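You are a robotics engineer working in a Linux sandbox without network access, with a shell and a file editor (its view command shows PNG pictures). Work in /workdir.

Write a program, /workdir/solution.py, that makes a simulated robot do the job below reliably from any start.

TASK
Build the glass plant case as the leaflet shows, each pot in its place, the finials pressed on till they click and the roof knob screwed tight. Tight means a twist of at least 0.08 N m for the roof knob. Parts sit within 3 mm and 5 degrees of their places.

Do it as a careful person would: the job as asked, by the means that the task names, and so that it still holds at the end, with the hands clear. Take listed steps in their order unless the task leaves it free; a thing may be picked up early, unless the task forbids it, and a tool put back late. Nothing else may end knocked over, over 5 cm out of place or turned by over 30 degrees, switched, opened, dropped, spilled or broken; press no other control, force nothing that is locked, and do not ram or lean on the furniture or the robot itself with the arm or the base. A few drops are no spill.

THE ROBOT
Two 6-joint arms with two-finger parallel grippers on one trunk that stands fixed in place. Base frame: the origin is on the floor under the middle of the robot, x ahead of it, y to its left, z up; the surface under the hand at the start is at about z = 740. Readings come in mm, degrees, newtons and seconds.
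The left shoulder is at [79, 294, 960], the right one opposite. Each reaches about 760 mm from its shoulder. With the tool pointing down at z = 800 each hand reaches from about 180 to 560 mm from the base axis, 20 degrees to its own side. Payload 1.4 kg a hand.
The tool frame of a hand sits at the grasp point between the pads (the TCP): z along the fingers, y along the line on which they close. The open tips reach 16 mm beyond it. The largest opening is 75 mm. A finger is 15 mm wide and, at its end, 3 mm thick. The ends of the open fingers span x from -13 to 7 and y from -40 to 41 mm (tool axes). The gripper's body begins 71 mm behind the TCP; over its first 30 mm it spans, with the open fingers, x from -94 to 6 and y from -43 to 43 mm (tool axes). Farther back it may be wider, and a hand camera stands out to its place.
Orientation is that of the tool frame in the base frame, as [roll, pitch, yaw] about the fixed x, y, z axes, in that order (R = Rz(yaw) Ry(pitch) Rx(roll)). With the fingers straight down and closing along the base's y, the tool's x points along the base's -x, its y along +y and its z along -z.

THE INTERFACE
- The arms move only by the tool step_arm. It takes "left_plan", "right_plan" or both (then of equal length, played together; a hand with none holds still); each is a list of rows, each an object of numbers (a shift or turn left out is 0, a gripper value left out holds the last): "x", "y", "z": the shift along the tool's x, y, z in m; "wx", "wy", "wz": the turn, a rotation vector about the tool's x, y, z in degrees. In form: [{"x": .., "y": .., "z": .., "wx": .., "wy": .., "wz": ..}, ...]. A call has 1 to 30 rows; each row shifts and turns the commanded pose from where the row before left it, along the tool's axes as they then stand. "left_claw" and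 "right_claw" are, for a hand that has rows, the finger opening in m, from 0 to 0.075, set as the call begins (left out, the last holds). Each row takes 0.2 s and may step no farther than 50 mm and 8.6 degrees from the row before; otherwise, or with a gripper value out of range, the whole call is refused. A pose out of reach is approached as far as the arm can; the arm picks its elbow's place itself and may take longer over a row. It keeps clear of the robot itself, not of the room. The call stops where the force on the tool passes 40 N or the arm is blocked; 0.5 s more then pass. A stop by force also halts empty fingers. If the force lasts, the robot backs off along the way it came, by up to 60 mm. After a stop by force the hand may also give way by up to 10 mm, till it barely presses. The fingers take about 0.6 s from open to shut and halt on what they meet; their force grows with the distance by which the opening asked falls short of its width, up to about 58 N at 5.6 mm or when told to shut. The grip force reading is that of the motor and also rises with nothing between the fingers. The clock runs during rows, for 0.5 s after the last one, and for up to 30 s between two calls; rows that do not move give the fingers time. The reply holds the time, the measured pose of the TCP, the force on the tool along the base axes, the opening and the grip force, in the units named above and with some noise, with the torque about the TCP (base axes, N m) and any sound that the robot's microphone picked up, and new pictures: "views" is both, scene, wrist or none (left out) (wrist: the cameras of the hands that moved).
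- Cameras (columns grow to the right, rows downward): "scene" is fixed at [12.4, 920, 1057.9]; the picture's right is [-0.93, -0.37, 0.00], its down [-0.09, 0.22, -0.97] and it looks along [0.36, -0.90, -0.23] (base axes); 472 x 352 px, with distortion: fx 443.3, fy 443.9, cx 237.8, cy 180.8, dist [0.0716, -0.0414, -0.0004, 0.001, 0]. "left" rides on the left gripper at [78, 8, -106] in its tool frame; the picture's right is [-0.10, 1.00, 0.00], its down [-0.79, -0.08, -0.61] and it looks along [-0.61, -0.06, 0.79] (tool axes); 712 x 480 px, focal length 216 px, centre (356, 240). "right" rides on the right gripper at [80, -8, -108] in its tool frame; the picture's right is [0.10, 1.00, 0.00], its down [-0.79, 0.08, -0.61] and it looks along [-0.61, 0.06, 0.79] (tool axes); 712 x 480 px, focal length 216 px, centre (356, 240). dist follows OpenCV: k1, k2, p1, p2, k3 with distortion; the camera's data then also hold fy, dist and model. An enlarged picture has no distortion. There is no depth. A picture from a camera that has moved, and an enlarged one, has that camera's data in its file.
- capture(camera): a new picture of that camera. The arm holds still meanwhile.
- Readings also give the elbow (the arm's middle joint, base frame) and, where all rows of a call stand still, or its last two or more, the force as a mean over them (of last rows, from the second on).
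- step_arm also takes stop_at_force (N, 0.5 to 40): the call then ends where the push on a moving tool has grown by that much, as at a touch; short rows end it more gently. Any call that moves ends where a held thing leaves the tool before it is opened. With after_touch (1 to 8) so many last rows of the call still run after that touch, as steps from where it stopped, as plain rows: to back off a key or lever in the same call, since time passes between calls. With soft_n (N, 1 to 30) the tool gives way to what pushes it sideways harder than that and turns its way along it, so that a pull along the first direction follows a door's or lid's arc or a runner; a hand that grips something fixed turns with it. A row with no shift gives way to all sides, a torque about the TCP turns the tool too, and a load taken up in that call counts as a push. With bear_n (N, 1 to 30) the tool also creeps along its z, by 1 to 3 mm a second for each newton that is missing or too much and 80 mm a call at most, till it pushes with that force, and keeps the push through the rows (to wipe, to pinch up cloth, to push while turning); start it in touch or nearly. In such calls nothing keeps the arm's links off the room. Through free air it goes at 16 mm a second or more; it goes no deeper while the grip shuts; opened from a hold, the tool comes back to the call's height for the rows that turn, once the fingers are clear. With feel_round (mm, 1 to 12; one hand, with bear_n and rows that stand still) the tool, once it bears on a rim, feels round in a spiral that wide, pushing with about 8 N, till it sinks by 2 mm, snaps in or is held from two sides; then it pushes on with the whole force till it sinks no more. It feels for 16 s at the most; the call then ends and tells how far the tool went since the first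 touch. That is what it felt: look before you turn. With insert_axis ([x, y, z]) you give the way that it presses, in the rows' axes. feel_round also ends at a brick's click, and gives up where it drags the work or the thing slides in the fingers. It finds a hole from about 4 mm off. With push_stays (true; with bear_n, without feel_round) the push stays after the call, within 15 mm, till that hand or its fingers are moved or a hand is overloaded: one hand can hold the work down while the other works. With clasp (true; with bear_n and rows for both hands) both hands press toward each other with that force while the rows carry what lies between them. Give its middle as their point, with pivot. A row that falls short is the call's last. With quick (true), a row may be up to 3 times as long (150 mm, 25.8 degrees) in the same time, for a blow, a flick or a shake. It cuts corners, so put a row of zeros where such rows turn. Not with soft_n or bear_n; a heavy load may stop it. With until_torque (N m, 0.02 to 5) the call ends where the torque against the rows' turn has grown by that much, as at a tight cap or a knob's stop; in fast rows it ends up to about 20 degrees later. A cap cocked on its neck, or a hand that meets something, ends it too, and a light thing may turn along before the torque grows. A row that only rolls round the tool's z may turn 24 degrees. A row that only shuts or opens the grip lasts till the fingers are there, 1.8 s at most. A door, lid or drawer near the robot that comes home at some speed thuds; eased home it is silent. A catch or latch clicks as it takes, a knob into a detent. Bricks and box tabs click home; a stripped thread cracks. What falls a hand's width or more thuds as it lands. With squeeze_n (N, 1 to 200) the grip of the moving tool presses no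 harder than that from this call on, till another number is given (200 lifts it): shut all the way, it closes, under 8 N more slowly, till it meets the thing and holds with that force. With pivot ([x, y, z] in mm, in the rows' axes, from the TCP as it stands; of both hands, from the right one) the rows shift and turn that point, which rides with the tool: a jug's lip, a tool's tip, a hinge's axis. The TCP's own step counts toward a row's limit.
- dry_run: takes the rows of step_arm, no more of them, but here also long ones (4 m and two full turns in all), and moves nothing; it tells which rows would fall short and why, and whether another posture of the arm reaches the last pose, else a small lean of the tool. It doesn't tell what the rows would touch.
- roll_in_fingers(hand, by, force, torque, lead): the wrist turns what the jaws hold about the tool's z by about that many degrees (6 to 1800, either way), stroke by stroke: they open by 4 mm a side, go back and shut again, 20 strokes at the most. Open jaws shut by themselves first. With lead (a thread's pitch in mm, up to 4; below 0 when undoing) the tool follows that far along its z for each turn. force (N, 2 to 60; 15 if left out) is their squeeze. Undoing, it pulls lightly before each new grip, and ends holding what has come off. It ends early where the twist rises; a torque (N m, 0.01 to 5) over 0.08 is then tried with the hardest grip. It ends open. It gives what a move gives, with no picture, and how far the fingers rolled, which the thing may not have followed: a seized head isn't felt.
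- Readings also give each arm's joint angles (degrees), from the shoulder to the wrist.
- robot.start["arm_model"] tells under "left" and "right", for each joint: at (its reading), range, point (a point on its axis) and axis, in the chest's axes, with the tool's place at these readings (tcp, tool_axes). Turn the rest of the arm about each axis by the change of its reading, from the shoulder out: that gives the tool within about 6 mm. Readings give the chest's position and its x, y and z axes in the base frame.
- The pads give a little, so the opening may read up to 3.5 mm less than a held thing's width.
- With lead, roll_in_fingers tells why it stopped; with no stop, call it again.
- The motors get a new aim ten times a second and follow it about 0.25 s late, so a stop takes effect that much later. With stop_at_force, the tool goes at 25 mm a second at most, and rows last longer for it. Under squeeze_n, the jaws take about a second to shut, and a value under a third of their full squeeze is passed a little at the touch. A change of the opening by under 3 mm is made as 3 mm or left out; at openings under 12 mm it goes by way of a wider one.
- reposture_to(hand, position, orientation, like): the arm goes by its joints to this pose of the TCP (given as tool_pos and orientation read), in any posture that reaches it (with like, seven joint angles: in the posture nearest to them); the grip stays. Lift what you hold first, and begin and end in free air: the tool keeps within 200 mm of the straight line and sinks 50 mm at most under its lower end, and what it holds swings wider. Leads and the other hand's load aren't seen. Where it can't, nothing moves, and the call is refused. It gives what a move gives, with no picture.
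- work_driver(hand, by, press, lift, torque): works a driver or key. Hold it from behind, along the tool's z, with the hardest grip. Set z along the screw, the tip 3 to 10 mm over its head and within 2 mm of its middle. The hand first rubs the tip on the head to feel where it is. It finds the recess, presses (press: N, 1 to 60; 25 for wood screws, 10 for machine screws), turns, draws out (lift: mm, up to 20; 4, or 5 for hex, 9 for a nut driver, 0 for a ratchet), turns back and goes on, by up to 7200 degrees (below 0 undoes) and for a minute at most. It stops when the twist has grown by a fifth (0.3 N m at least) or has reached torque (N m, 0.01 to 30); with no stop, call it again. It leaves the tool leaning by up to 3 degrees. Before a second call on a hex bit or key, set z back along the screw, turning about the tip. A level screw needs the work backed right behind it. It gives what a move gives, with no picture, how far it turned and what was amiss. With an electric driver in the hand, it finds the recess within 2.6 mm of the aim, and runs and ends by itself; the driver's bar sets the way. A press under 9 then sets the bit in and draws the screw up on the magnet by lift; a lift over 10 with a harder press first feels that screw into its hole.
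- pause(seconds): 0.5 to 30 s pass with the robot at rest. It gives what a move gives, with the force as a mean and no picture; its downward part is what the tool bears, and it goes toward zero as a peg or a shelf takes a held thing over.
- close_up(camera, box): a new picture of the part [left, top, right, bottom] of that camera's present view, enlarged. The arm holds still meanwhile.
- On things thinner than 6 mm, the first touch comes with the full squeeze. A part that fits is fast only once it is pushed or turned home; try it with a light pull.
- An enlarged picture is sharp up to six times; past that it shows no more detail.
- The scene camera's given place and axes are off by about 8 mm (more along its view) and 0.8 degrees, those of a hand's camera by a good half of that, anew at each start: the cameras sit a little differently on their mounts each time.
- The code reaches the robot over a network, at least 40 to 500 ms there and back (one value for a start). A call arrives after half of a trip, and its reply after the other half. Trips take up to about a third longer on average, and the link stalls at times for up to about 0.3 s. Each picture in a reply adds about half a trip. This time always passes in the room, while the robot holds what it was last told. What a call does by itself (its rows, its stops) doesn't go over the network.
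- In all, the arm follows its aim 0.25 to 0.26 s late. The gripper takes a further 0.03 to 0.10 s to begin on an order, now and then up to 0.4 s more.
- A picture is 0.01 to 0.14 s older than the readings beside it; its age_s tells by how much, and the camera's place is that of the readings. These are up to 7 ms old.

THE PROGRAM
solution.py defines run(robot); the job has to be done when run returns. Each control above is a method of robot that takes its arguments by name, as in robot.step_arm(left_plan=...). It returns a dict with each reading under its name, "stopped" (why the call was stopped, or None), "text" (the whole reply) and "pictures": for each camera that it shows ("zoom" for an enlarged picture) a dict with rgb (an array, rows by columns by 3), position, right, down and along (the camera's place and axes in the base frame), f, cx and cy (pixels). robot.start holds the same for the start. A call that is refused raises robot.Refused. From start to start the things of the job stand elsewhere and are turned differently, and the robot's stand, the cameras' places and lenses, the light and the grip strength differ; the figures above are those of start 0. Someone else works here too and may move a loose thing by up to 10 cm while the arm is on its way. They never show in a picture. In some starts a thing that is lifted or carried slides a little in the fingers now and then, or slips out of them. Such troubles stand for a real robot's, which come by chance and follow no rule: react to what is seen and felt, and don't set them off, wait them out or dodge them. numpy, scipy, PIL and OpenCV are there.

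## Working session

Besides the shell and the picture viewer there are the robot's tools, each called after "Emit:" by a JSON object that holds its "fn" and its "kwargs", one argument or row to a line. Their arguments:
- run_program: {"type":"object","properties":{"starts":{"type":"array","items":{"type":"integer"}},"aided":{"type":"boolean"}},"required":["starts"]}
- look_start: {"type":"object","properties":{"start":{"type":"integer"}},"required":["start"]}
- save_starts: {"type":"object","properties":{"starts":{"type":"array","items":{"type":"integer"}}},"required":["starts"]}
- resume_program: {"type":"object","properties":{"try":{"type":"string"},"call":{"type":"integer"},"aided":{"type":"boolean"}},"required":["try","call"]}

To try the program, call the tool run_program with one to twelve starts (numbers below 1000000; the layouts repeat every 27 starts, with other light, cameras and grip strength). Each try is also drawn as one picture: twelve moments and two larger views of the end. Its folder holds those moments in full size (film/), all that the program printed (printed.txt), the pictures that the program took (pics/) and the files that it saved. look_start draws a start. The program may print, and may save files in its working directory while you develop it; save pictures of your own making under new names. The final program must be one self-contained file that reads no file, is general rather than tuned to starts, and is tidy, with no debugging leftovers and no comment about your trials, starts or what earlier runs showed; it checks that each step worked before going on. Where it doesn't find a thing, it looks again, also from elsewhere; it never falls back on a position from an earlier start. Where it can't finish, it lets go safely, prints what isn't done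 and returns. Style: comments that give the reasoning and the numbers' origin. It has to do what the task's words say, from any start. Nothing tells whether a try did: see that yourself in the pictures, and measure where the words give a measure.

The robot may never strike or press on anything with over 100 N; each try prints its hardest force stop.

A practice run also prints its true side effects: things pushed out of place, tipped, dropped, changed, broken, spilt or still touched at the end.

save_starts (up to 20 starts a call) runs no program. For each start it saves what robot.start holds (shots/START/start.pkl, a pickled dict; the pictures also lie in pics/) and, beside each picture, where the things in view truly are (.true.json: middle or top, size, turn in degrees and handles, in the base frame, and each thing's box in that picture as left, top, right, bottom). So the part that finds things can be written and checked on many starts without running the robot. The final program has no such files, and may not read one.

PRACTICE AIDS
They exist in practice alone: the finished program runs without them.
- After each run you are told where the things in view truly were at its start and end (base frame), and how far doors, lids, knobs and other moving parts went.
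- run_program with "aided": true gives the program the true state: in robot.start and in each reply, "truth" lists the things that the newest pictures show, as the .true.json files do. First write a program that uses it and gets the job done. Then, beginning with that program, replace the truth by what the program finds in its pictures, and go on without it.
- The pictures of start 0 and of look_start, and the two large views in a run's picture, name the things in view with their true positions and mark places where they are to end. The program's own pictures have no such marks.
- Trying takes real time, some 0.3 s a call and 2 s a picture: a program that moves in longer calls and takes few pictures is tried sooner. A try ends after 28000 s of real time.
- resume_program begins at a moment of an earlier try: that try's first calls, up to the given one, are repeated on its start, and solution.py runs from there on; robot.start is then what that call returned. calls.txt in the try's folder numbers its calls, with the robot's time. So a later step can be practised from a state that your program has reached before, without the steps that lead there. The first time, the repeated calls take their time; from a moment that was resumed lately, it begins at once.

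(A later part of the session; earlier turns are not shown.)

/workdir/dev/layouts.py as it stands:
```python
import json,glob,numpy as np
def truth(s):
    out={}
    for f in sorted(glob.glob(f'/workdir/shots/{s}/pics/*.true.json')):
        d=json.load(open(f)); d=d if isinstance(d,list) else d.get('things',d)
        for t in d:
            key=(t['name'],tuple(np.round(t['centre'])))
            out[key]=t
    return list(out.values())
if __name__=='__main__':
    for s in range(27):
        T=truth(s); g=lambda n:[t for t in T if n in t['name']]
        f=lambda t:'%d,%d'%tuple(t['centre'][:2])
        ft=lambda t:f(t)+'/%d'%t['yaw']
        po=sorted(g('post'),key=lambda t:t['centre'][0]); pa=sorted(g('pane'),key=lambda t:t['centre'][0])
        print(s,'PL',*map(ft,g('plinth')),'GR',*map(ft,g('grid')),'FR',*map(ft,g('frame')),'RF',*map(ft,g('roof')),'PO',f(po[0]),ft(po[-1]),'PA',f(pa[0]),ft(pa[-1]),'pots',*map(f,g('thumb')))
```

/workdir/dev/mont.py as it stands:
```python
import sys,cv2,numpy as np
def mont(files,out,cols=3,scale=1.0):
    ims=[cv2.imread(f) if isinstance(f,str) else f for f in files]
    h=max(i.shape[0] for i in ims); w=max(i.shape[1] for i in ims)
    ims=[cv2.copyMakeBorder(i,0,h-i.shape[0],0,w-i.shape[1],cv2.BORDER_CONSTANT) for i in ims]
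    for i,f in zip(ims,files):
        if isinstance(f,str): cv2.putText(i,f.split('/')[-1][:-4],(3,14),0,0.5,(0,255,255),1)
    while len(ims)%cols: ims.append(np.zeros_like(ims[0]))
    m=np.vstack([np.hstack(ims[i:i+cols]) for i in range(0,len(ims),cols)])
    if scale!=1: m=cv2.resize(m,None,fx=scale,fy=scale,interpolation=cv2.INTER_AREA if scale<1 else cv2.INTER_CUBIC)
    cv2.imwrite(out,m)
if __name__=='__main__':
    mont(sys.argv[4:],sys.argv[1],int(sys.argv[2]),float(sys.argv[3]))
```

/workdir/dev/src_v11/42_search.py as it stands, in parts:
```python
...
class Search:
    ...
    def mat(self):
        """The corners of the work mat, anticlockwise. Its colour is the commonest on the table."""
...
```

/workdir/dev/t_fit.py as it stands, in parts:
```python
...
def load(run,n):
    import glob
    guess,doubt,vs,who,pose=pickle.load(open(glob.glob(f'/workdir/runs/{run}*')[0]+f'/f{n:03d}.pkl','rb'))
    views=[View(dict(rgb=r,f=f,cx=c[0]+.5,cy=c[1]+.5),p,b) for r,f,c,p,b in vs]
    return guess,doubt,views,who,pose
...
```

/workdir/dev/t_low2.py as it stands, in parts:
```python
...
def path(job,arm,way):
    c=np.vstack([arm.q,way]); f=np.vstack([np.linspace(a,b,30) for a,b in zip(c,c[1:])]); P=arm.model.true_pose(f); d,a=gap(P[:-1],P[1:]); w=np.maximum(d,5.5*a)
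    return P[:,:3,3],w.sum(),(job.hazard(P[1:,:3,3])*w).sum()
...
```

Emit:
{"fn": "run_program", "kwargs": {
  "starts": [137,138,143,144,146,148,149,150]
}}

```text
start 137: the program ran to its end; ended at 1267 s after 730 calls; force stops 0; side effects: none; picture: runs/066_start137/film.png
truly, at the start (base frame, mm): case plinth middle [437.0, 200.0, 752.0], turned -90.0 degrees; pot grid middle [346.0, 400.0, 758.0], turned -54.0 degrees; orange thumb pot middle [488.0, 594.0, 773.0], turned -161.0 degrees; blue thumb pot middle [360.0, 608.0, 773.0], turned -65.0 degrees; yellow thumb pot middle [306.0, 146.0, 773.0], turned -19.0 degrees; white thumb pot middle [347.0, 537.0, 773.0], turned 36.0 degrees; corner post middle [559.0, -174.0, 819.0], turned -97.0 degrees; corner post middle [605.0, -180.0, 819.0], turned -97.0 degrees; corner post middle [651.0, -186.0, 819.0], turned -97.0 degrees; corner post middle [696.0, -192.0, 819.0], turned -97.0 degrees; short pane middle [510.0, 401.0, 799.0], turned -75.0 degrees; short pane middle [544.0, 410.0, 799.0], turned -75.0 degrees; long pane middle [579.0, 419.0, 799.0], turned -75.0 degrees; long pane middle [614.0, 429.0, 799.0], turned -75.0 degrees; top frame middle [373.0, -6.0, 745.0], turned -179.0 degrees; glazed roof middle [561.0, -19.0, 775.0], turned -116.0 degrees
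truly, at the end (base frame, mm): case plinth middle [437.0, 200.0, 752.0], turned -90.0 degrees; pot grid middle [438.0, 200.0, 764.0], turned -90.0 degrees; orange thumb pot middle [460.0, 235.0, 779.0], turned -169.0 degrees; blue thumb pot middle [459.0, 164.0, 779.0], turned -178.0 degrees; yellow thumb pot middle [417.0, 236.0, 779.0], turned 43.0 degrees; white thumb pot middle [416.0, 164.0, 779.0], turned 125.0 degrees; corner post middle [492.0, 280.0, 821.0], turned 0.0 degrees; corner post middle [382.0, 280.0, 821.0], turned 0.0 degrees; corner post middle [492.0, 120.0, 821.0], turned -90.0 degrees; corner post middle [382.0, 120.0, 821.0], turned 0.0 degrees; short pane middle [438.0, 280.0, 818.0], turned 0.0 degrees; short pane middle [438.0, 120.0, 818.0], turned 0.0 degrees; long pane middle [382.0, 199.0, 818.0], turned -90.0 degrees; long pane middle [492.0, 199.0, 818.0], turned -90.0 degrees; top frame middle [437.0, 200.0, 879.0], turned -90.0 degrees; glazed roof middle [437.0, 199.0, 912.0], turned -91.0 degrees

start 138: the program ran to its end; ended at 1547 s after 756 calls; force stops 0; side effects: none; picture: runs/066_start138/film.png
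truly, at the start (base frame, mm): case plinth middle [337.0, 0.0, 752.0], turned -90.0 degrees; pot grid middle [256.0, 202.0, 758.0], turned 117.0 degrees; orange thumb pot middle [266.0, 353.0, 773.0], turned -4.0 degrees; blue thumb pot middle [333.0, 416.0, 773.0], turned -17.0 degrees; yellow thumb pot middle [218.0, 415.0, 773.0], turned -28.0 degrees; white thumb pot middle [439.0, 394.0, 773.0], turned 33.0 degrees; corner post middle [454.0, -349.0, 819.0], turned -102.0 degrees; corner post middle [499.0, -358.0, 819.0], turned -102.0 degrees; corner post middle [544.0, -368.0, 819.0], turned -102.0 degrees; corner post middle [589.0, -377.0, 819.0], turned -102.0 degrees; short pane middle [401.0, 241.0, 799.0], turned -96.0 degrees; short pane middle [437.0, 237.0, 799.0], turned -96.0 degrees; long pane middle [473.0, 234.0, 799.0], turned -96.0 degrees; long pane middle [509.0, 230.0, 799.0], turned -96.0 degrees; top frame middle [266.0, -230.0, 745.0], turned -94.0 degrees; glazed roof middle [432.0, -225.0, 775.0], turned -90.0 degrees
truly, at the end (base frame, mm): case plinth middle [337.0, -1.0, 752.0], turned -90.0 degrees; pot grid middle [337.0, -1.0, 764.0], turned 90.0 degrees; orange thumb pot middle [358.0, 35.0, 779.0], turned 90.0 degrees; blue thumb pot middle [359.0, -36.0, 779.0], turned -138.0 degrees; yellow thumb pot middle [315.0, 35.0, 779.0], turned -9.0 degrees; white thumb pot middle [317.0, -36.0, 779.0], turned -132.0 degrees; corner post middle [392.0, 79.0, 821.0], turned 0.0 degrees; corner post middle [282.0, 80.0, 821.0], turned 0.0 degrees; corner post middle [392.0, -81.0, 821.0], turned -90.0 degrees; corner post middle [282.0, -81.0, 821.0], turned 0.0 degrees; short pane middle [338.0, 80.0, 818.0], turned 0.0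 degrees; short pane middle [338.0, -81.0, 818.0], turned 0.0 degrees; long pane middle [282.0, -1.0, 818.0], turned -90.0 degrees; long pane middle [392.0, 0.0, 818.0], turned -90.0 degrees; top frame middle [337.0, 0.0, 879.0], turned 90.0 degrees; glazed roof middle [337.0, 0.0, 912.0], turned -91.0 degrees

start 143: the program ran to its end; ended at 1188 s after 686 calls; force stops 0; side effects: none; picture: runs/066_start143/film.png
truly, at the start (base frame, mm): case plinth middle [446.0, -45.0, 752.0], turned 29.0 degrees; pot grid middle [229.0, 85.0, 758.0], turned -54.0 degrees; orange thumb pot middle [403.0, 363.0, 773.0], turned 24.0 degrees; blue thumb pot middle [244.0, 250.0, 773.0], turned -93.0 degrees; yellow thumb pot middle [333.0, 303.0, 773.0], turned 179.0 degrees; white thumb pot middle [236.0, 392.0, 773.0], turned 154.0 degrees; corner post middle [355.0, -482.0, 819.0], turned -87.0 degrees; corner post middle [401.0, -480.0, 819.0], turned -87.0 degrees; corner post middle [447.0, -477.0, 819.0], turned -87.0 degrees; corner post middle [493.0, -475.0, 819.0], turned -87.0 degrees; short pane middle [405.0, 191.0, 799.0], turned -96.0 degrees; short pane middle [441.0, 187.0, 799.0], turned -96.0 degrees; long pane middle [477.0, 184.0, 799.0], turned -96.0 degrees; long pane middle [513.0, 180.0, 799.0], turned -96.0 degrees; top frame middle [273.0, -323.0, 745.0], turned -83.0 degrees; glazed roof middle [454.0, -270.0, 775.0], turned 163.0 degrees
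truly, at the end (base frame, mm): case plinth middle [357.0, -31.0, 752.0], turned 5.0 degrees; pot grid middle [358.0, -32.0, 764.0], turned -175.0 degrees; orange thumb pot middle [396.0, -50.0, 779.0], turned -25.0 degrees; blue thumb pot middle [323.0, -57.0, 779.0], turned 152.0 degrees; yellow thumb pot middle [392.0, -6.0, 779.0], turned 157.0 degrees; white thumb pot middle [320.0, -13.0, 779.0], turned 106.0 degrees; corner post middle [432.0, 30.0, 821.0], turned -85.0 degrees; corner post middle [441.0, -80.0, 821.0], turned -85.0 degrees; corner post middle [273.0, 17.0, 821.0], turned 5.0 degrees; corner post middle [282.0, -93.0, 821.0], turned -85.0 degrees; short pane middle [277.0, -37.0, 818.0], turned -86.0 degrees; short pane middle [437.0, -25.0, 818.0], turned -86.0 degrees; long pane middle [353.0, 24.0, 818.0], turned 4.0 degrees; long pane middle [361.0, -86.0, 818.0], turned 4.0 degrees; top frame middle [357.0, -31.0, 879.0], turned 4.0 degrees; glazed roof middle [357.0, -31.0, 912.0], turned -177.0 degrees

start 144: the program ran to its end; ended at 1272 s after 765 calls; force stops 0; side effects: none; picture: runs/066_start144/film.png
truly, at the start (base frame, mm): case plinth middle [511.0, 55.0, 752.0], turned 102.0 degrees; pot grid middle [400.0, 341.0, 758.0], turned 89.0 degrees; orange thumb pot middle [340.0, 114.0, 773.0], turned -12.0 degrees; blue thumb pot middle [559.0, 530.0, 773.0], turned -114.0 degrees; yellow thumb pot middle [374.0, 491.0, 773.0], turned 93.0 degrees; white thumb pot middle [695.0, 307.0, 773.0], turned 9.0 degrees; corner post middle [505.0, -331.0, 819.0], turned -86.0 degrees; corner post middle [551.0, -328.0, 819.0], turned -86.0 degrees; corner post middle [597.0, -324.0, 819.0],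 turned -86.0 degrees; corner post middle [642.0, -320.0, 819.0], turned -86.0 degrees; short pane middle [505.0, 274.0, 799.0], turned -77.0 degrees; short pane middle [540.0, 282.0, 799.0], turned -77.0 degrees; long pane middle [575.0, 290.0, 799.0], turned -77.0 degrees; long pane middle [610.0, 299.0, 799.0], turned -77.0 degrees; top frame middle [495.0, -184.0, 745.0], turned -9.0 degrees; glazed roof middle [680.0, -30.0, 775.0], turned 101.0 degrees
truly, at the end (base frame, mm): case plinth middle [414.0, 8.0, 752.0], turned 88.0 degrees; pot grid middle [413.0, 7.0, 764.0], turned 88.0 degrees; orange thumb pot middle [437.0, 43.0, 779.0], turned 97.0 degrees; blue thumb pot middle [434.0, -29.0, 779.0], turned 149.0 degrees; yellow thumb pot middle [394.0, 44.0, 779.0], turned 80.0 degrees; white thumb pot middle [391.0, -28.0, 779.0], turned 131.0 degrees; corner post middle [471.0, 86.0, 821.0], turned -2.0 degrees; corner post middle [361.0, 90.0, 821.0], turned -2.0 degrees; corner post middle [466.0, -74.0, 821.0], turned -92.0 degrees; corner post middle [356.0, -70.0, 821.0], turned -92.0 degrees; short pane middle [417.0, 88.0, 818.0], turned -2.0 degrees; short pane middle [412.0, -72.0, 818.0], turned -2.0 degrees; long pane middle [359.0, 11.0, 818.0], turned -92.0 degrees; long pane middle [469.0, 7.0, 818.0], turned -92.0 degrees; top frame middle [414.0, 8.0, 879.0], turned -92.0 degrees; glazed roof middle [414.0, 8.0, 912.0], turned 87.0 degrees

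start 146: the program ran to its end; ended at 273 s after 146 calls; force stops 0; side effects: none; picture: runs/066_start146/film.png
truly, at the start (base frame, mm): case plinth middle [296.0, 63.0, 752.0], turned -63.0 degrees; pot grid middle [210.0, 346.0, 758.0], turned 103.0 degrees; orange thumb pot middle [326.0, 366.0, 773.0], turned -33.0 degrees; blue thumb pot middle [428.0, 447.0, 773.0], turned -81.0 degrees; yellow thumb pot middle [354.0, 477.0, 773.0], turned -178.0 degrees; white thumb pot middle [256.0, 478.0, 773.0], turned -42.0 degrees; corner post middle [474.0, -234.0, 819.0], turned -100.0 degrees; corner post middle [520.0, -242.0, 819.0], turned -100.0 degrees; corner post middle [565.0, -251.0, 819.0], turned -100.0 degrees; corner post middle [610.0, -259.0, 819.0], turned -100.0 degrees; short pane middle [404.0, 293.0, 799.0], turned -90.0 degrees; short pane middle [440.0, 293.0, 799.0], turned -90.0 degrees; long pane middle [476.0, 293.0, 799.0], turned -90.0 degrees; long pane middle [512.0, 293.0, 799.0], turned -90.0 degrees; top frame middle [338.0, -184.0, 745.0], turned 106.0 degrees; glazed roof middle [516.0, -20.0, 775.0], turned 70.0 degrees
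truly, at the end (base frame, mm): case plinth middle [296.0, 63.0, 752.0], turned -63.0 degrees; pot grid middle [297.0, 63.0, 764.0], turned 117.0 degrees; orange thumb pot middle [299.0, 106.0, 779.0], turned 177.0 degrees; blue thumb pot middle [333.0, 43.0, 779.0], turned 161.0 degrees; yellow thumb pot middle [320.0, 562.0, 773.0], turned 178.0 degrees; white thumb pot middle [256.0, 478.0, 773.0], turned -42.0 degrees; corner post middle [474.0, -234.0, 819.0], turned -100.0 degrees; corner post middle [520.0, -242.0, 819.0], turned -100.0 degrees; corner post middle [565.0, -251.0, 819.0], turned -100.0 degrees; corner post middle [610.0, -259.0, 819.0], turned -100.0 degrees; short pane middle [404.0, 293.0, 799.0], turned -90.0 degrees; short pane middle [440.0, 293.0, 799.0], turned -90.0 degrees; long pane middle [476.0, 293.0, 799.0], turned -90.0 degrees; long pane middle [512.0, 293.0, 799.0], turned -90.0 degrees; top frame middle [338.0, -184.0, 745.0], turned 106.0 degrees; glazed roof middle [516.0, -20.0, 775.0], turned 70.0 degrees
Stopped: no hand can carry the yellow pot. Not done: the yellow pot, the white pot, the posts, the panes, the frame, the finials, the roof, the knob.

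start 148: the program ran to its end; ended at 1619 s after 762 calls; force stops 0; side effects: none; picture: runs/066_start148/film.png
truly, at the start (base frame, mm): case plinth middle [456.0, 112.0, 752.0], turned -1.0 degrees; pot grid middle [372.0, 305.0, 758.0], turned -82.0 degrees; orange thumb pot middle [300.0, 425.0, 773.0], turned 100.0 degrees; blue thumb pot middle [496.0, 382.0, 773.0], turned -92.0 degrees; yellow thumb pot middle [311.0, 116.0, 773.0], turned -12.0 degrees; white thumb pot middle [576.0, 514.0, 773.0], turned 157.0 degrees; corner post middle [396.0, -285.0, 819.0], turned -84.0 degrees; corner post middle [442.0, -281.0, 819.0], turned -84.0 degrees; corner post middle [488.0, -276.0, 819.0], turned -84.0 degrees; corner post middle [534.0, -272.0, 819.0], turned -84.0 degrees; short pane middle [550.0, 295.0, 799.0], turned -90.0 degrees; short pane middle [586.0, 294.0, 799.0], turned -90.0 degrees; long pane middle [622.0, 294.0, 799.0], turned -90.0 degrees; long pane middle [658.0, 294.0, 799.0], turned -90.0 degrees; top frame middle [388.0, -132.0, 745.0], turned -90.0 degrees; glazed roof middle [538.0, -127.0, 775.0], turned 77.0 degrees
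truly, at the end (base frame, mm): case plinth middle [393.0, 82.0, 752.0], turned -3.0 degrees; pot grid middle [393.0, 82.0, 764.0], turned 177.0 degrees; orange thumb pot middle [359.0, 104.0, 779.0], turned -33.0 degrees; blue thumb pot middle [431.0, 102.0, 779.0], turned -137.0 degrees; yellow thumb pot middle [358.0, 61.0, 779.0], turned -71.0 degrees; white thumb pot middle [430.0, 58.0, 779.0], turned 19.0 degrees; corner post middle [476.0, 133.0, 821.0], turned -3.0 degrees; corner post middle [471.0, 23.0, 821.0], turned -93.0 degrees; corner post middle [316.0, 140.0, 821.0], turned -3.0 degrees; corner post middle [311.0, 30.0, 821.0], turned -3.0 degrees; short pane middle [313.0, 85.0, 818.0], turned 88.0 degrees; short pane middle [473.0, 79.0, 818.0], turned -93.0 degrees; long pane middle [396.0, 136.0, 818.0], turned 177.0 degrees; long pane middle [391.0, 27.0, 818.0], turned 177.0 degrees; top frame middle [393.0, 81.0, 879.0], turned -3.0 degrees; glazed roof middle [393.0, 81.0, 912.0], turned 176.0 degrees

start 149: the program ran to its end; ended at 1239 s after 710 calls; force stops 0; side effects: none; picture: runs/066_start149/film.png
truly, at the start (base frame, mm): case plinth middle [445.0, 94.0, 752.0], turned -96.0 degrees; pot grid middle [340.0, 297.0, 758.0], turned -90.0 degrees; orange thumb pot middle [424.0, 439.0, 773.0], turned -42.0 degrees; blue thumb pot middle [410.0, 542.0, 773.0], turned -173.0 degrees; yellow thumb pot middle [514.0, 515.0, 773.0], turned -34.0 degrees; white thumb pot middle [428.0, 313.0, 773.0], turned 5.0 degrees; corner post middle [508.0, -305.0, 819.0], turned -91.0 degrees; corner post middle [554.0, -305.0, 819.0], turned -91.0 degrees; corner post middle [600.0, -306.0, 819.0], turned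 -91.0 degrees; corner post middle [646.0, -307.0, 819.0], turned -91.0 degrees; short pane middle [490.0, 334.0, 799.0], turned -96.0 degrees; short pane middle [525.0, 331.0, 799.0], turned -96.0 degrees; long pane middle [561.0, 327.0, 799.0], turned -96.0 degrees; long pane middle [597.0, 323.0, 799.0], turned -96.0 degrees; top frame middle [380.0, -145.0, 745.0], turned -89.0 degrees; glazed roof middle [383.0, -408.0, 775.0], turned -8.0 degrees
truly, at the end (base frame, mm): case plinth middle [389.0, 83.0, 752.0], turned -83.0 degrees; pot grid middle [390.0, 83.0, 764.0], turned -83.0 degrees; orange thumb pot middle [408.0, 121.0, 779.0], turned 103.0 degrees; blue thumb pot middle [416.0, 50.0, 779.0], turned 78.0 degrees; yellow thumb pot middle [365.0, 115.0, 779.0], turned -79.0 degrees; white thumb pot middle [373.0, 45.0, 779.0], turned 117.0 degrees; corner post middle [434.0, 169.0, 821.0], turned -83.0 degrees; corner post middle [325.0, 155.0, 821.0], turned 7.0 degrees; corner post middle [454.0, 10.0, 821.0], turned -83.0 degrees; corner post middle [345.0, -4.0, 821.0], turned -83.0 degrees; short pane middle [380.0, 162.0, 818.0], turned -173.0 degrees; short pane middle [400.0, 3.0, 818.0], turned -173.0 degrees; long pane middle [335.0, 76.0, 818.0], turned 97.0 degrees; long pane middle [444.0, 90.0, 818.0], turned 97.0 degrees; top frame middle [389.0, 83.0, 879.0], turned -83.0 degrees; glazed roof middle [389.0, 82.0, 912.0], turned 96.0 degrees

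start 150: the program ran to its end; ended at 1488 s after 804 calls; force stops 0; side effects: none; picture: runs/066_start150/film.png
truly, at the start (base frame, mm): case plinth middle [422.0, -113.0, 752.0], turned -96.0 degrees; pot grid middle [367.0, 92.0, 758.0], turned 169.0 degrees; orange thumb pot middle [379.0, 247.0, 773.0], turned 76.0 degrees; blue thumb pot middle [411.0, 385.0, 773.0], turned -116.0 degrees; yellow thumb pot middle [432.0, 306.0, 773.0], turned 84.0 degrees; white thumb pot middle [710.0, 173.0, 773.0], turned -107.0 degrees; corner post middle [468.0, -485.0, 819.0], turned -90.0 degrees; corner post middle [514.0, -485.0, 819.0], turned -90.0 degrees; corner post middle [560.0, -485.0, 819.0], turned -90.0 degrees; corner post middle [606.0, -485.0, 819.0], turned -90.0 degrees; short pane middle [491.0, 141.0, 799.0], turned -83.0 degrees; short pane middle [527.0, 145.0, 799.0], turned -83.0 degrees; long pane middle [563.0, 150.0, 799.0], turned -83.0 degrees; long pane middle [598.0, 154.0, 799.0], turned -83.0 degrees; top frame middle [379.0, -340.0, 745.0], turned -95.0 degrees; glazed roof middle [554.0, -313.0, 775.0], turned 94.0 degrees
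truly, at the end (base frame, mm): case plinth middle [422.0, -113.0, 752.0], turned -96.0 degrees; pot grid middle [422.0, -112.0, 764.0], turned 84.0 degrees; orange thumb pot middle [448.0, -78.0, 779.0], turned -30.0 degrees; blue thumb pot middle [440.0, -150.0, 779.0], turned 92.0 degrees; yellow thumb pot middle [405.0, -75.0, 779.0], turned -7.0 degrees; white thumb pot middle [397.0, -146.0, 779.0], turned -140.0 degrees; corner post middle [485.0, -39.0, 821.0], turned -96.0 degrees; corner post middle [376.0, -27.0, 821.0], turned -6.0 degrees; corner post middle [468.0, -198.0, 821.0], turned -96.0 degrees; corner post middle [359.0, -186.0, 821.0], turned -96.0 degrees; short pane middle [432.0, -33.0, 818.0], turned -7.0 degrees; short pane middle [414.0, -192.0, 818.0], turned 174.0 degrees; long pane middle [367.0, -105.0, 818.0], turned -97.0 degrees; long pane middle [477.0, -118.0, 818.0], turned -97.0 degrees; top frame middle [422.0, -112.0, 879.0], turned -97.0 degrees; glazed roof middle [422.0, -112.0, 912.0], turned 82.0 degrees
```

View /workdir/runs/066_start146/film.png

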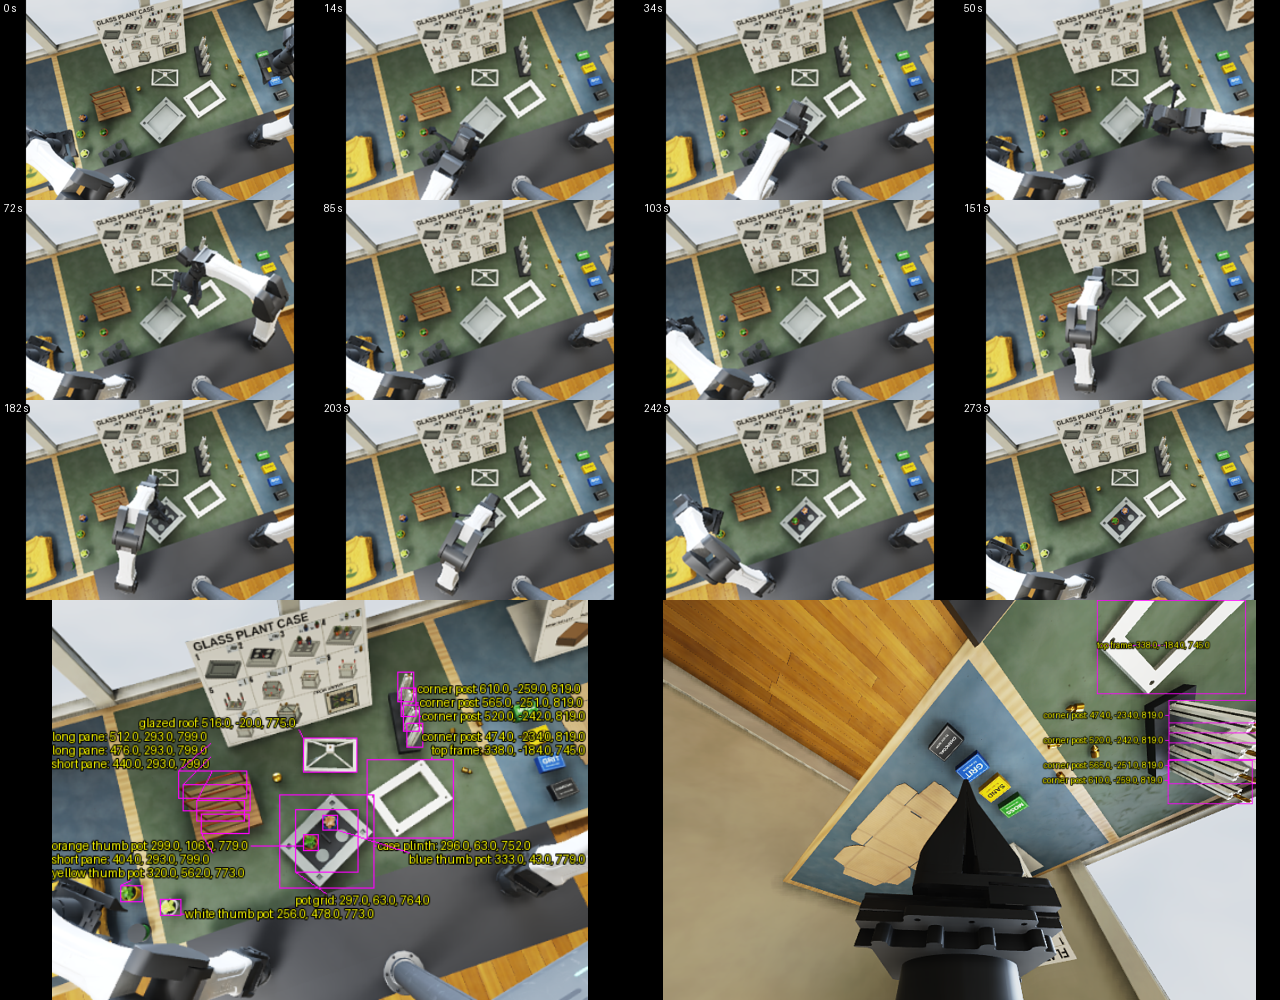

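```bash
cd /workdir && tail -22 runs/066_start146/calls.txt | cut -c1-170; ls runs/066_start146/pics | tail -8; for d in runs/066_*; do echo $d $(cat $d/printed.txt | wc -c) snaps $(grep -c -i snap $d/calls.txt); done
```

```text
125 220.5 s step_arm
126 222.1 s step_arm
127 228.0 s step_arm
128 228.1 s close_up
129 228.3 s close_up
130 229.7 s step_arm
131 230.7 s step_arm
132 231.9 s step_arm
133 233.1 s step_arm
134 234.3 s step_arm
135 235.3 s step_arm
136 238.2 s step_arm
137 238.3 s close_up
138 242.0 s step_arm
139 242.1 s close_up
140 244.2 s step_arm
141 244.3 s close_up
142 247.2 s step_arm
143 247.3 s close_up
144 264.1 s step_arm
145 264.1 s close_up
146 272.6 s step_arm
164_zoom.json
164_zoom.png
166_zoom.json
166_zoom.png
168_zoom.json
168_zoom.png
171_zoom.json
171_zoom.png
runs/066_start137 0 snaps 0
runs/066_start138 0 snaps 0
runs/066_start143 0 snaps 0
runs/066_start144 0 snaps 0
runs/066_start146 150 snaps 0
runs/066_start148 0 snaps 0
runs/066_start149 0 snaps 0
runs/066_start150 0 snaps 0
```

```bash
cd /workdir/dev && ls ../runs/066_start146/pics/*.png | tail -4 | xargs python3 mont.py /tmp/m.png 2 0.9; cat > /tmp/t.py <<'E'
from lib import *
import glob
for f in sorted(glob.glob('/workdir/runs/*start*/ck01.pkl')):
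    n=int(f.split('start')[1].split('/')[0])
    if n%27==11:
        st=pickle.load(open(f,'rb')); print(f,st['attrs']['mat'].min(0),st['attrs']['mat'].max(0),[np.round(b[2:4,3]) for b in st['attrs']['barred']])
# things that were found somewhere else later on
for d in sorted(glob.glob('/workdir/runs/0[3-6]*start*/')):
    if not os.path.exists(d+'ck01.pkl'): continue
    st=pickle.load(open(d+'ck01.pkl','rb')); mat=st['attrs']['mat']; step=0; prev=''
    for l in open(d+'trace.txt'):
        if 'STEP' in l: step=int(l.split('STEP')[1].split()[0]); prev=''
        if 'TROUBLE' in l: prev=l.split('TROUBLE')[1].strip()
        if step and ' find ' in l and 'lost its' not in prev and 'True' in l: print(d[-14:],step,l.split('find')[1].strip(),'| mat y',mat[:,1].min(),mat[:,1].max(),'|',prev[:40])
E
cp /tmp/t.py t_moved.py; ./py t_moved.py | cut -c1-170
```

```text
/workdir/runs/059_start92/ck01.pkl [ 168. -408.] [836. 548.] [array([  573., -2000.]), array([-2000.,   487.])]
/workdir/runs/063_start92/ck01.pkl [ 168. -408.] [836. 552.] [array([  577., -2000.]), array([-2000.,   487.])]
s/040_start53/ 23 knob True [236. 115.] | mat y -396.0 556.0 | the knob was not found
s/045_start45/ 18 finial True [174. 374.] | mat y -436.0 516.0 | 
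s/047_start29/ 8 post True [251. 323.] | mat y -260.0 664.0 | the post has moved
s/047_start29/ 8 post True [253. 363.] | mat y -260.0 664.0 | the post has moved
s/053_start56/ 12 plinth True [436. 203.] | mat y -260.0 664.0 | the plinth is not where it was expected
s/059_start82/ 21 finial True [ 561. -358.] | mat y -360.0 600.0 | the finial was not found
s/059_start88/ 21 finial True [230.  -6.] | mat y -356.0 568.0 | the finial was not found
s/063_start83/ 1 finial True [ 455. -181.] | mat y -260.0 680.0 | the finial is not where it was expected
s/063_start83/ 1 finial True [713.  56.] | mat y -260.0 680.0 | the finial is not where it was expected
s/063_start83/ 1 finial True [498. -93.] | mat y -260.0 680.0 | the finial is not where it was expected
s/063_start83/ 1 knob True [527.  48.] | mat y -260.0 680.0 | the finial is not where it was expected
s/063_start90/ 1 finial True [398. -30.] | mat y -404.0 544.0 | the finial has moved
s/063_start90/ 1 knob True [ 452. -280.] | mat y -404.0 544.0 | no free way for the right arm
s/063_start92/ 1 finial True [ 462. -104.] | mat y -408.0 552.0 | the finial has moved
s/063_start92/ 1 knob True [514. 111.] | mat y -408.0 552.0 | no free way for the right arm
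```

View /tmp/m.png

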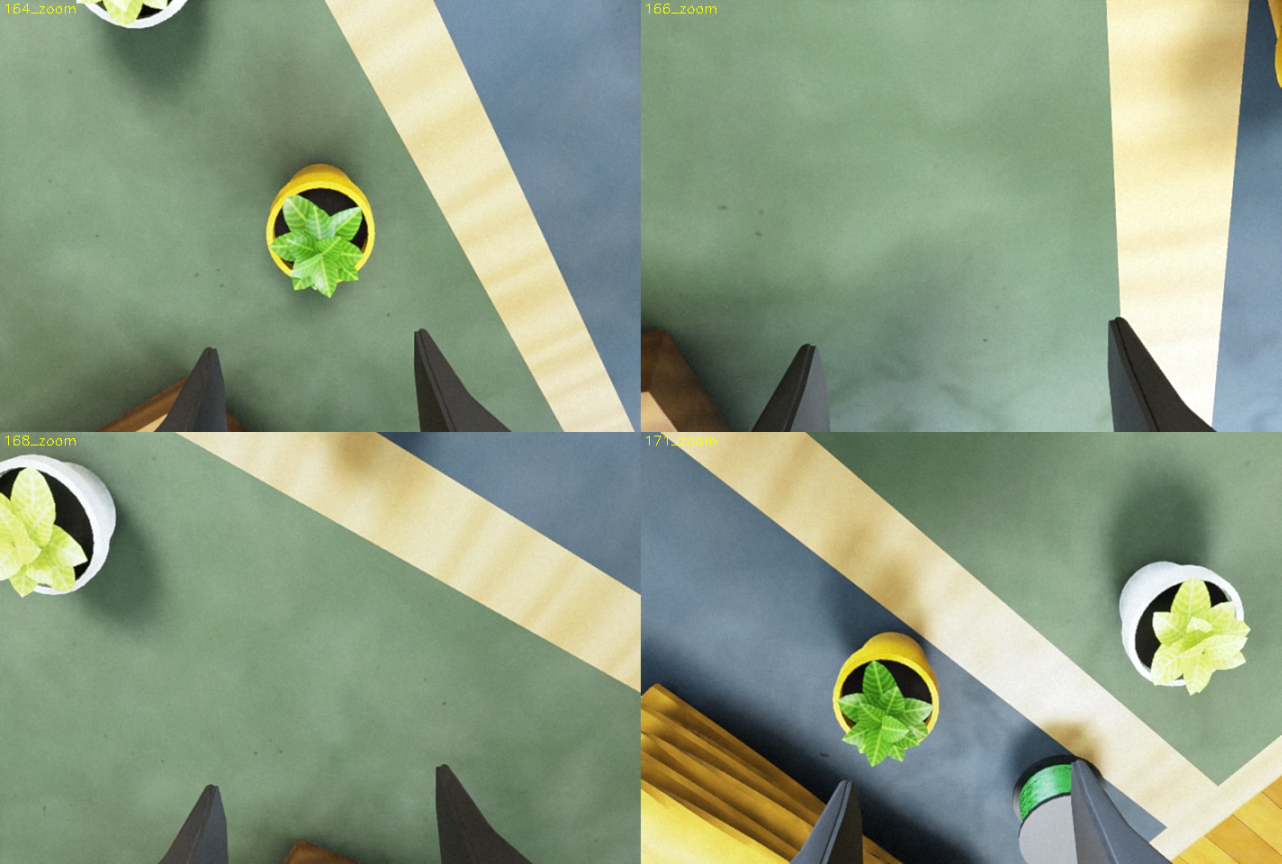

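```bash
cd /workdir/dev && grep -n "barred" src/*.py mock.py xdev.py lib.py | cut -c1-200; ls ../runs/066_start137/film ../runs/066_start137; sed -n 140,175p mock.py
```

```text
src/60_bench.py:59:        self.barred = []  # further room that is kept out of
src/60_bench.py:85:        return np.concatenate([np.array(self.FIXED + self.barred)]
src/65_survey.py:133:        others = self.solids()[len(self.FIXED + self.barred):]
src/65_survey.py:195:        self.barred = [box(0, 2000, -2000, 2000, 0, 900), box(600, 2000, -2000, 2000, 0, 1100)]
src/65_survey.py:212:        self.barred = [box(0, 2000, across.max() + 25, 2000, 0, TABLE + 70),
mock.py:142:    job.barred=[box(0,2000,across.max()+25,2000,0,TABLE+70),box(0,2000,across.min()-25,-2000,0,TABLE+70)]
mock.py:145:    named=[('fix%d'%i,[b]) for i,b in enumerate(job.FIXED+job.barred)]+[(t.name,t.shape.solids@inverse(t.pose)) for t in job.things if t not in without and not t.lost]
mock.py:161:        attrs={k:v for k,v in vars(job).items() if k in('mat','barred','kept_clear','coming','front','rack_home')},start=job.arms[0].robot.start,go=(job.arms.index(job.lastgo[0]),*job.last
xdev.py:23:        attrs={k:v for k,v in vars(job).items() if k in('mat','barred','kept_clear','coming','front','rack_home')},start=job.arms[0].robot.start,calls=Proxy.calls)
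../runs/066_start137:
calls.txt
film
film.png
pics
printed.txt
solution.py

../runs/066_start137/film:
00_0s.png
01_39s.png
02_83s.png
03_152s.png
04_214s.png
05_304s.png
06_419s.png
07_575s.png
08_789s.png
09_926s.png
10_1087s.png
11_1267s.png
                if not job.in_the_way(t,t.pose,15): break
    across=np.concatenate([job.mat[:,1]]+[apply(t.pose,t.shape.hull)[:,1]+d for t in job.things if not t.lost for d in(20,-20)])
    job.barred=[box(0,2000,across.max()+25,2000,0,TABLE+70),box(0,2000,across.min()-25,-2000,0,TABLE+70)]
    return job
def culprit(job,arm,q,w,without):
    named=[('fix%d'%i,[b]) for i,b in enumerate(job.FIXED+job.barred)]+[(t.name,t.shape.solids@inverse(t.pose)) for t in job.things if t not in without and not t.lost]
    return min((job.clearance(arm,q,w,np.array(b)).min(),n) for n,b in named)
def why(job,thing,pose,rise):
    k=thing.kind; spins=k.spins if lean_of(pose)<45 else k.spins[:1]; out=[]
    for arm in job.arms:
        for g,grip in enumerate(k.grips):
            for sp in spins:
                T=pose@sp@grip; q=arm.joints_for(np.array([T,T@shift(z=-k.back),raised(T,rise)])); sl=arm.kin.slack(q).min()
                out.append((sl,arm,g,q,T))
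    ok=[o for o in out if o[0]>1.5]
    if not ok: return 'no reach (best slack %.0f)'%max(o[0] for o in out)
    rooms=[job.clearance(a,q,k.openings[g],job.solids([thing])).min() for _,a,g,q,_ in ok]
    return '%d in reach, %d free; '%(len(ok),sum(r>-1 for r in rooms))+' '.join('%s g%d sl%.0f:%.0f %s'%(ok[i][1].hand[0],ok[i][2],ok[i][0],*culprit(job,ok[i][1],ok[i][3],k.openings[ok[i][2]],[thing])) for i in np.argsort(rooms)[::-1][:3])
def state(job):
    ref=lambda b:None if b is None else ('arm',job.arms.index(b)) if b in job.arms else ('thing',job.things.index(b))
    return dict(things=[(t.name,t.local,ref(t.base)) for t in job.things],arms=[(a.model.errors,a.aim,a.q,a.width,a.parked) for a in job.arms],
        attrs={k:v for k,v in vars(job).items() if k in('mat','barred','kept_clear','coming','front','rack_home')},start=job.arms[0].robot.start,go=(job.arms.index(job.lastgo[0]),*job.lastgo[1:]))
def play(n):
    global rng; rng=np.random.default_rng(n+100*SEED)
    NOTES.clear(); job=world(n); rack=job.rack.pose; t0=time.process_time(); res='OK'
    plan_picture(job,f'/tmp/plan{n}.png')
    try:
        for i,(name,step) in enumerate(job.steps()):
            if i>=int(OPT.get('until',99)): break
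            STEP[0]=str(i); log('STEP',i,name,'%.0f'%job.arms[0].robot.clock); step()
        else: job.stand_down()
    except Trouble as e:
        res='FAIL %d %s'%(i,e)
        if 'no free way' in res:
            arm,goal,w=job.lastgo; held=job.carried(arm); load=apply(held.local,held.shape.hull) if held else None
            res+=' | holds %s at %s -> %s slack %.0f rooms %s %s %s'%(held and held.name,arm.pose[:3,3].round(),arm.model.true_pose(goal)[:3,3].round(),arm.kin.slack(goal),job.clearance(arm,[arm.q,goal],w,job.solids([held]),load).round(),culprit(job,arm,arm.q,w,[held]),culprit(job,arm,goal,w,[held]))
```

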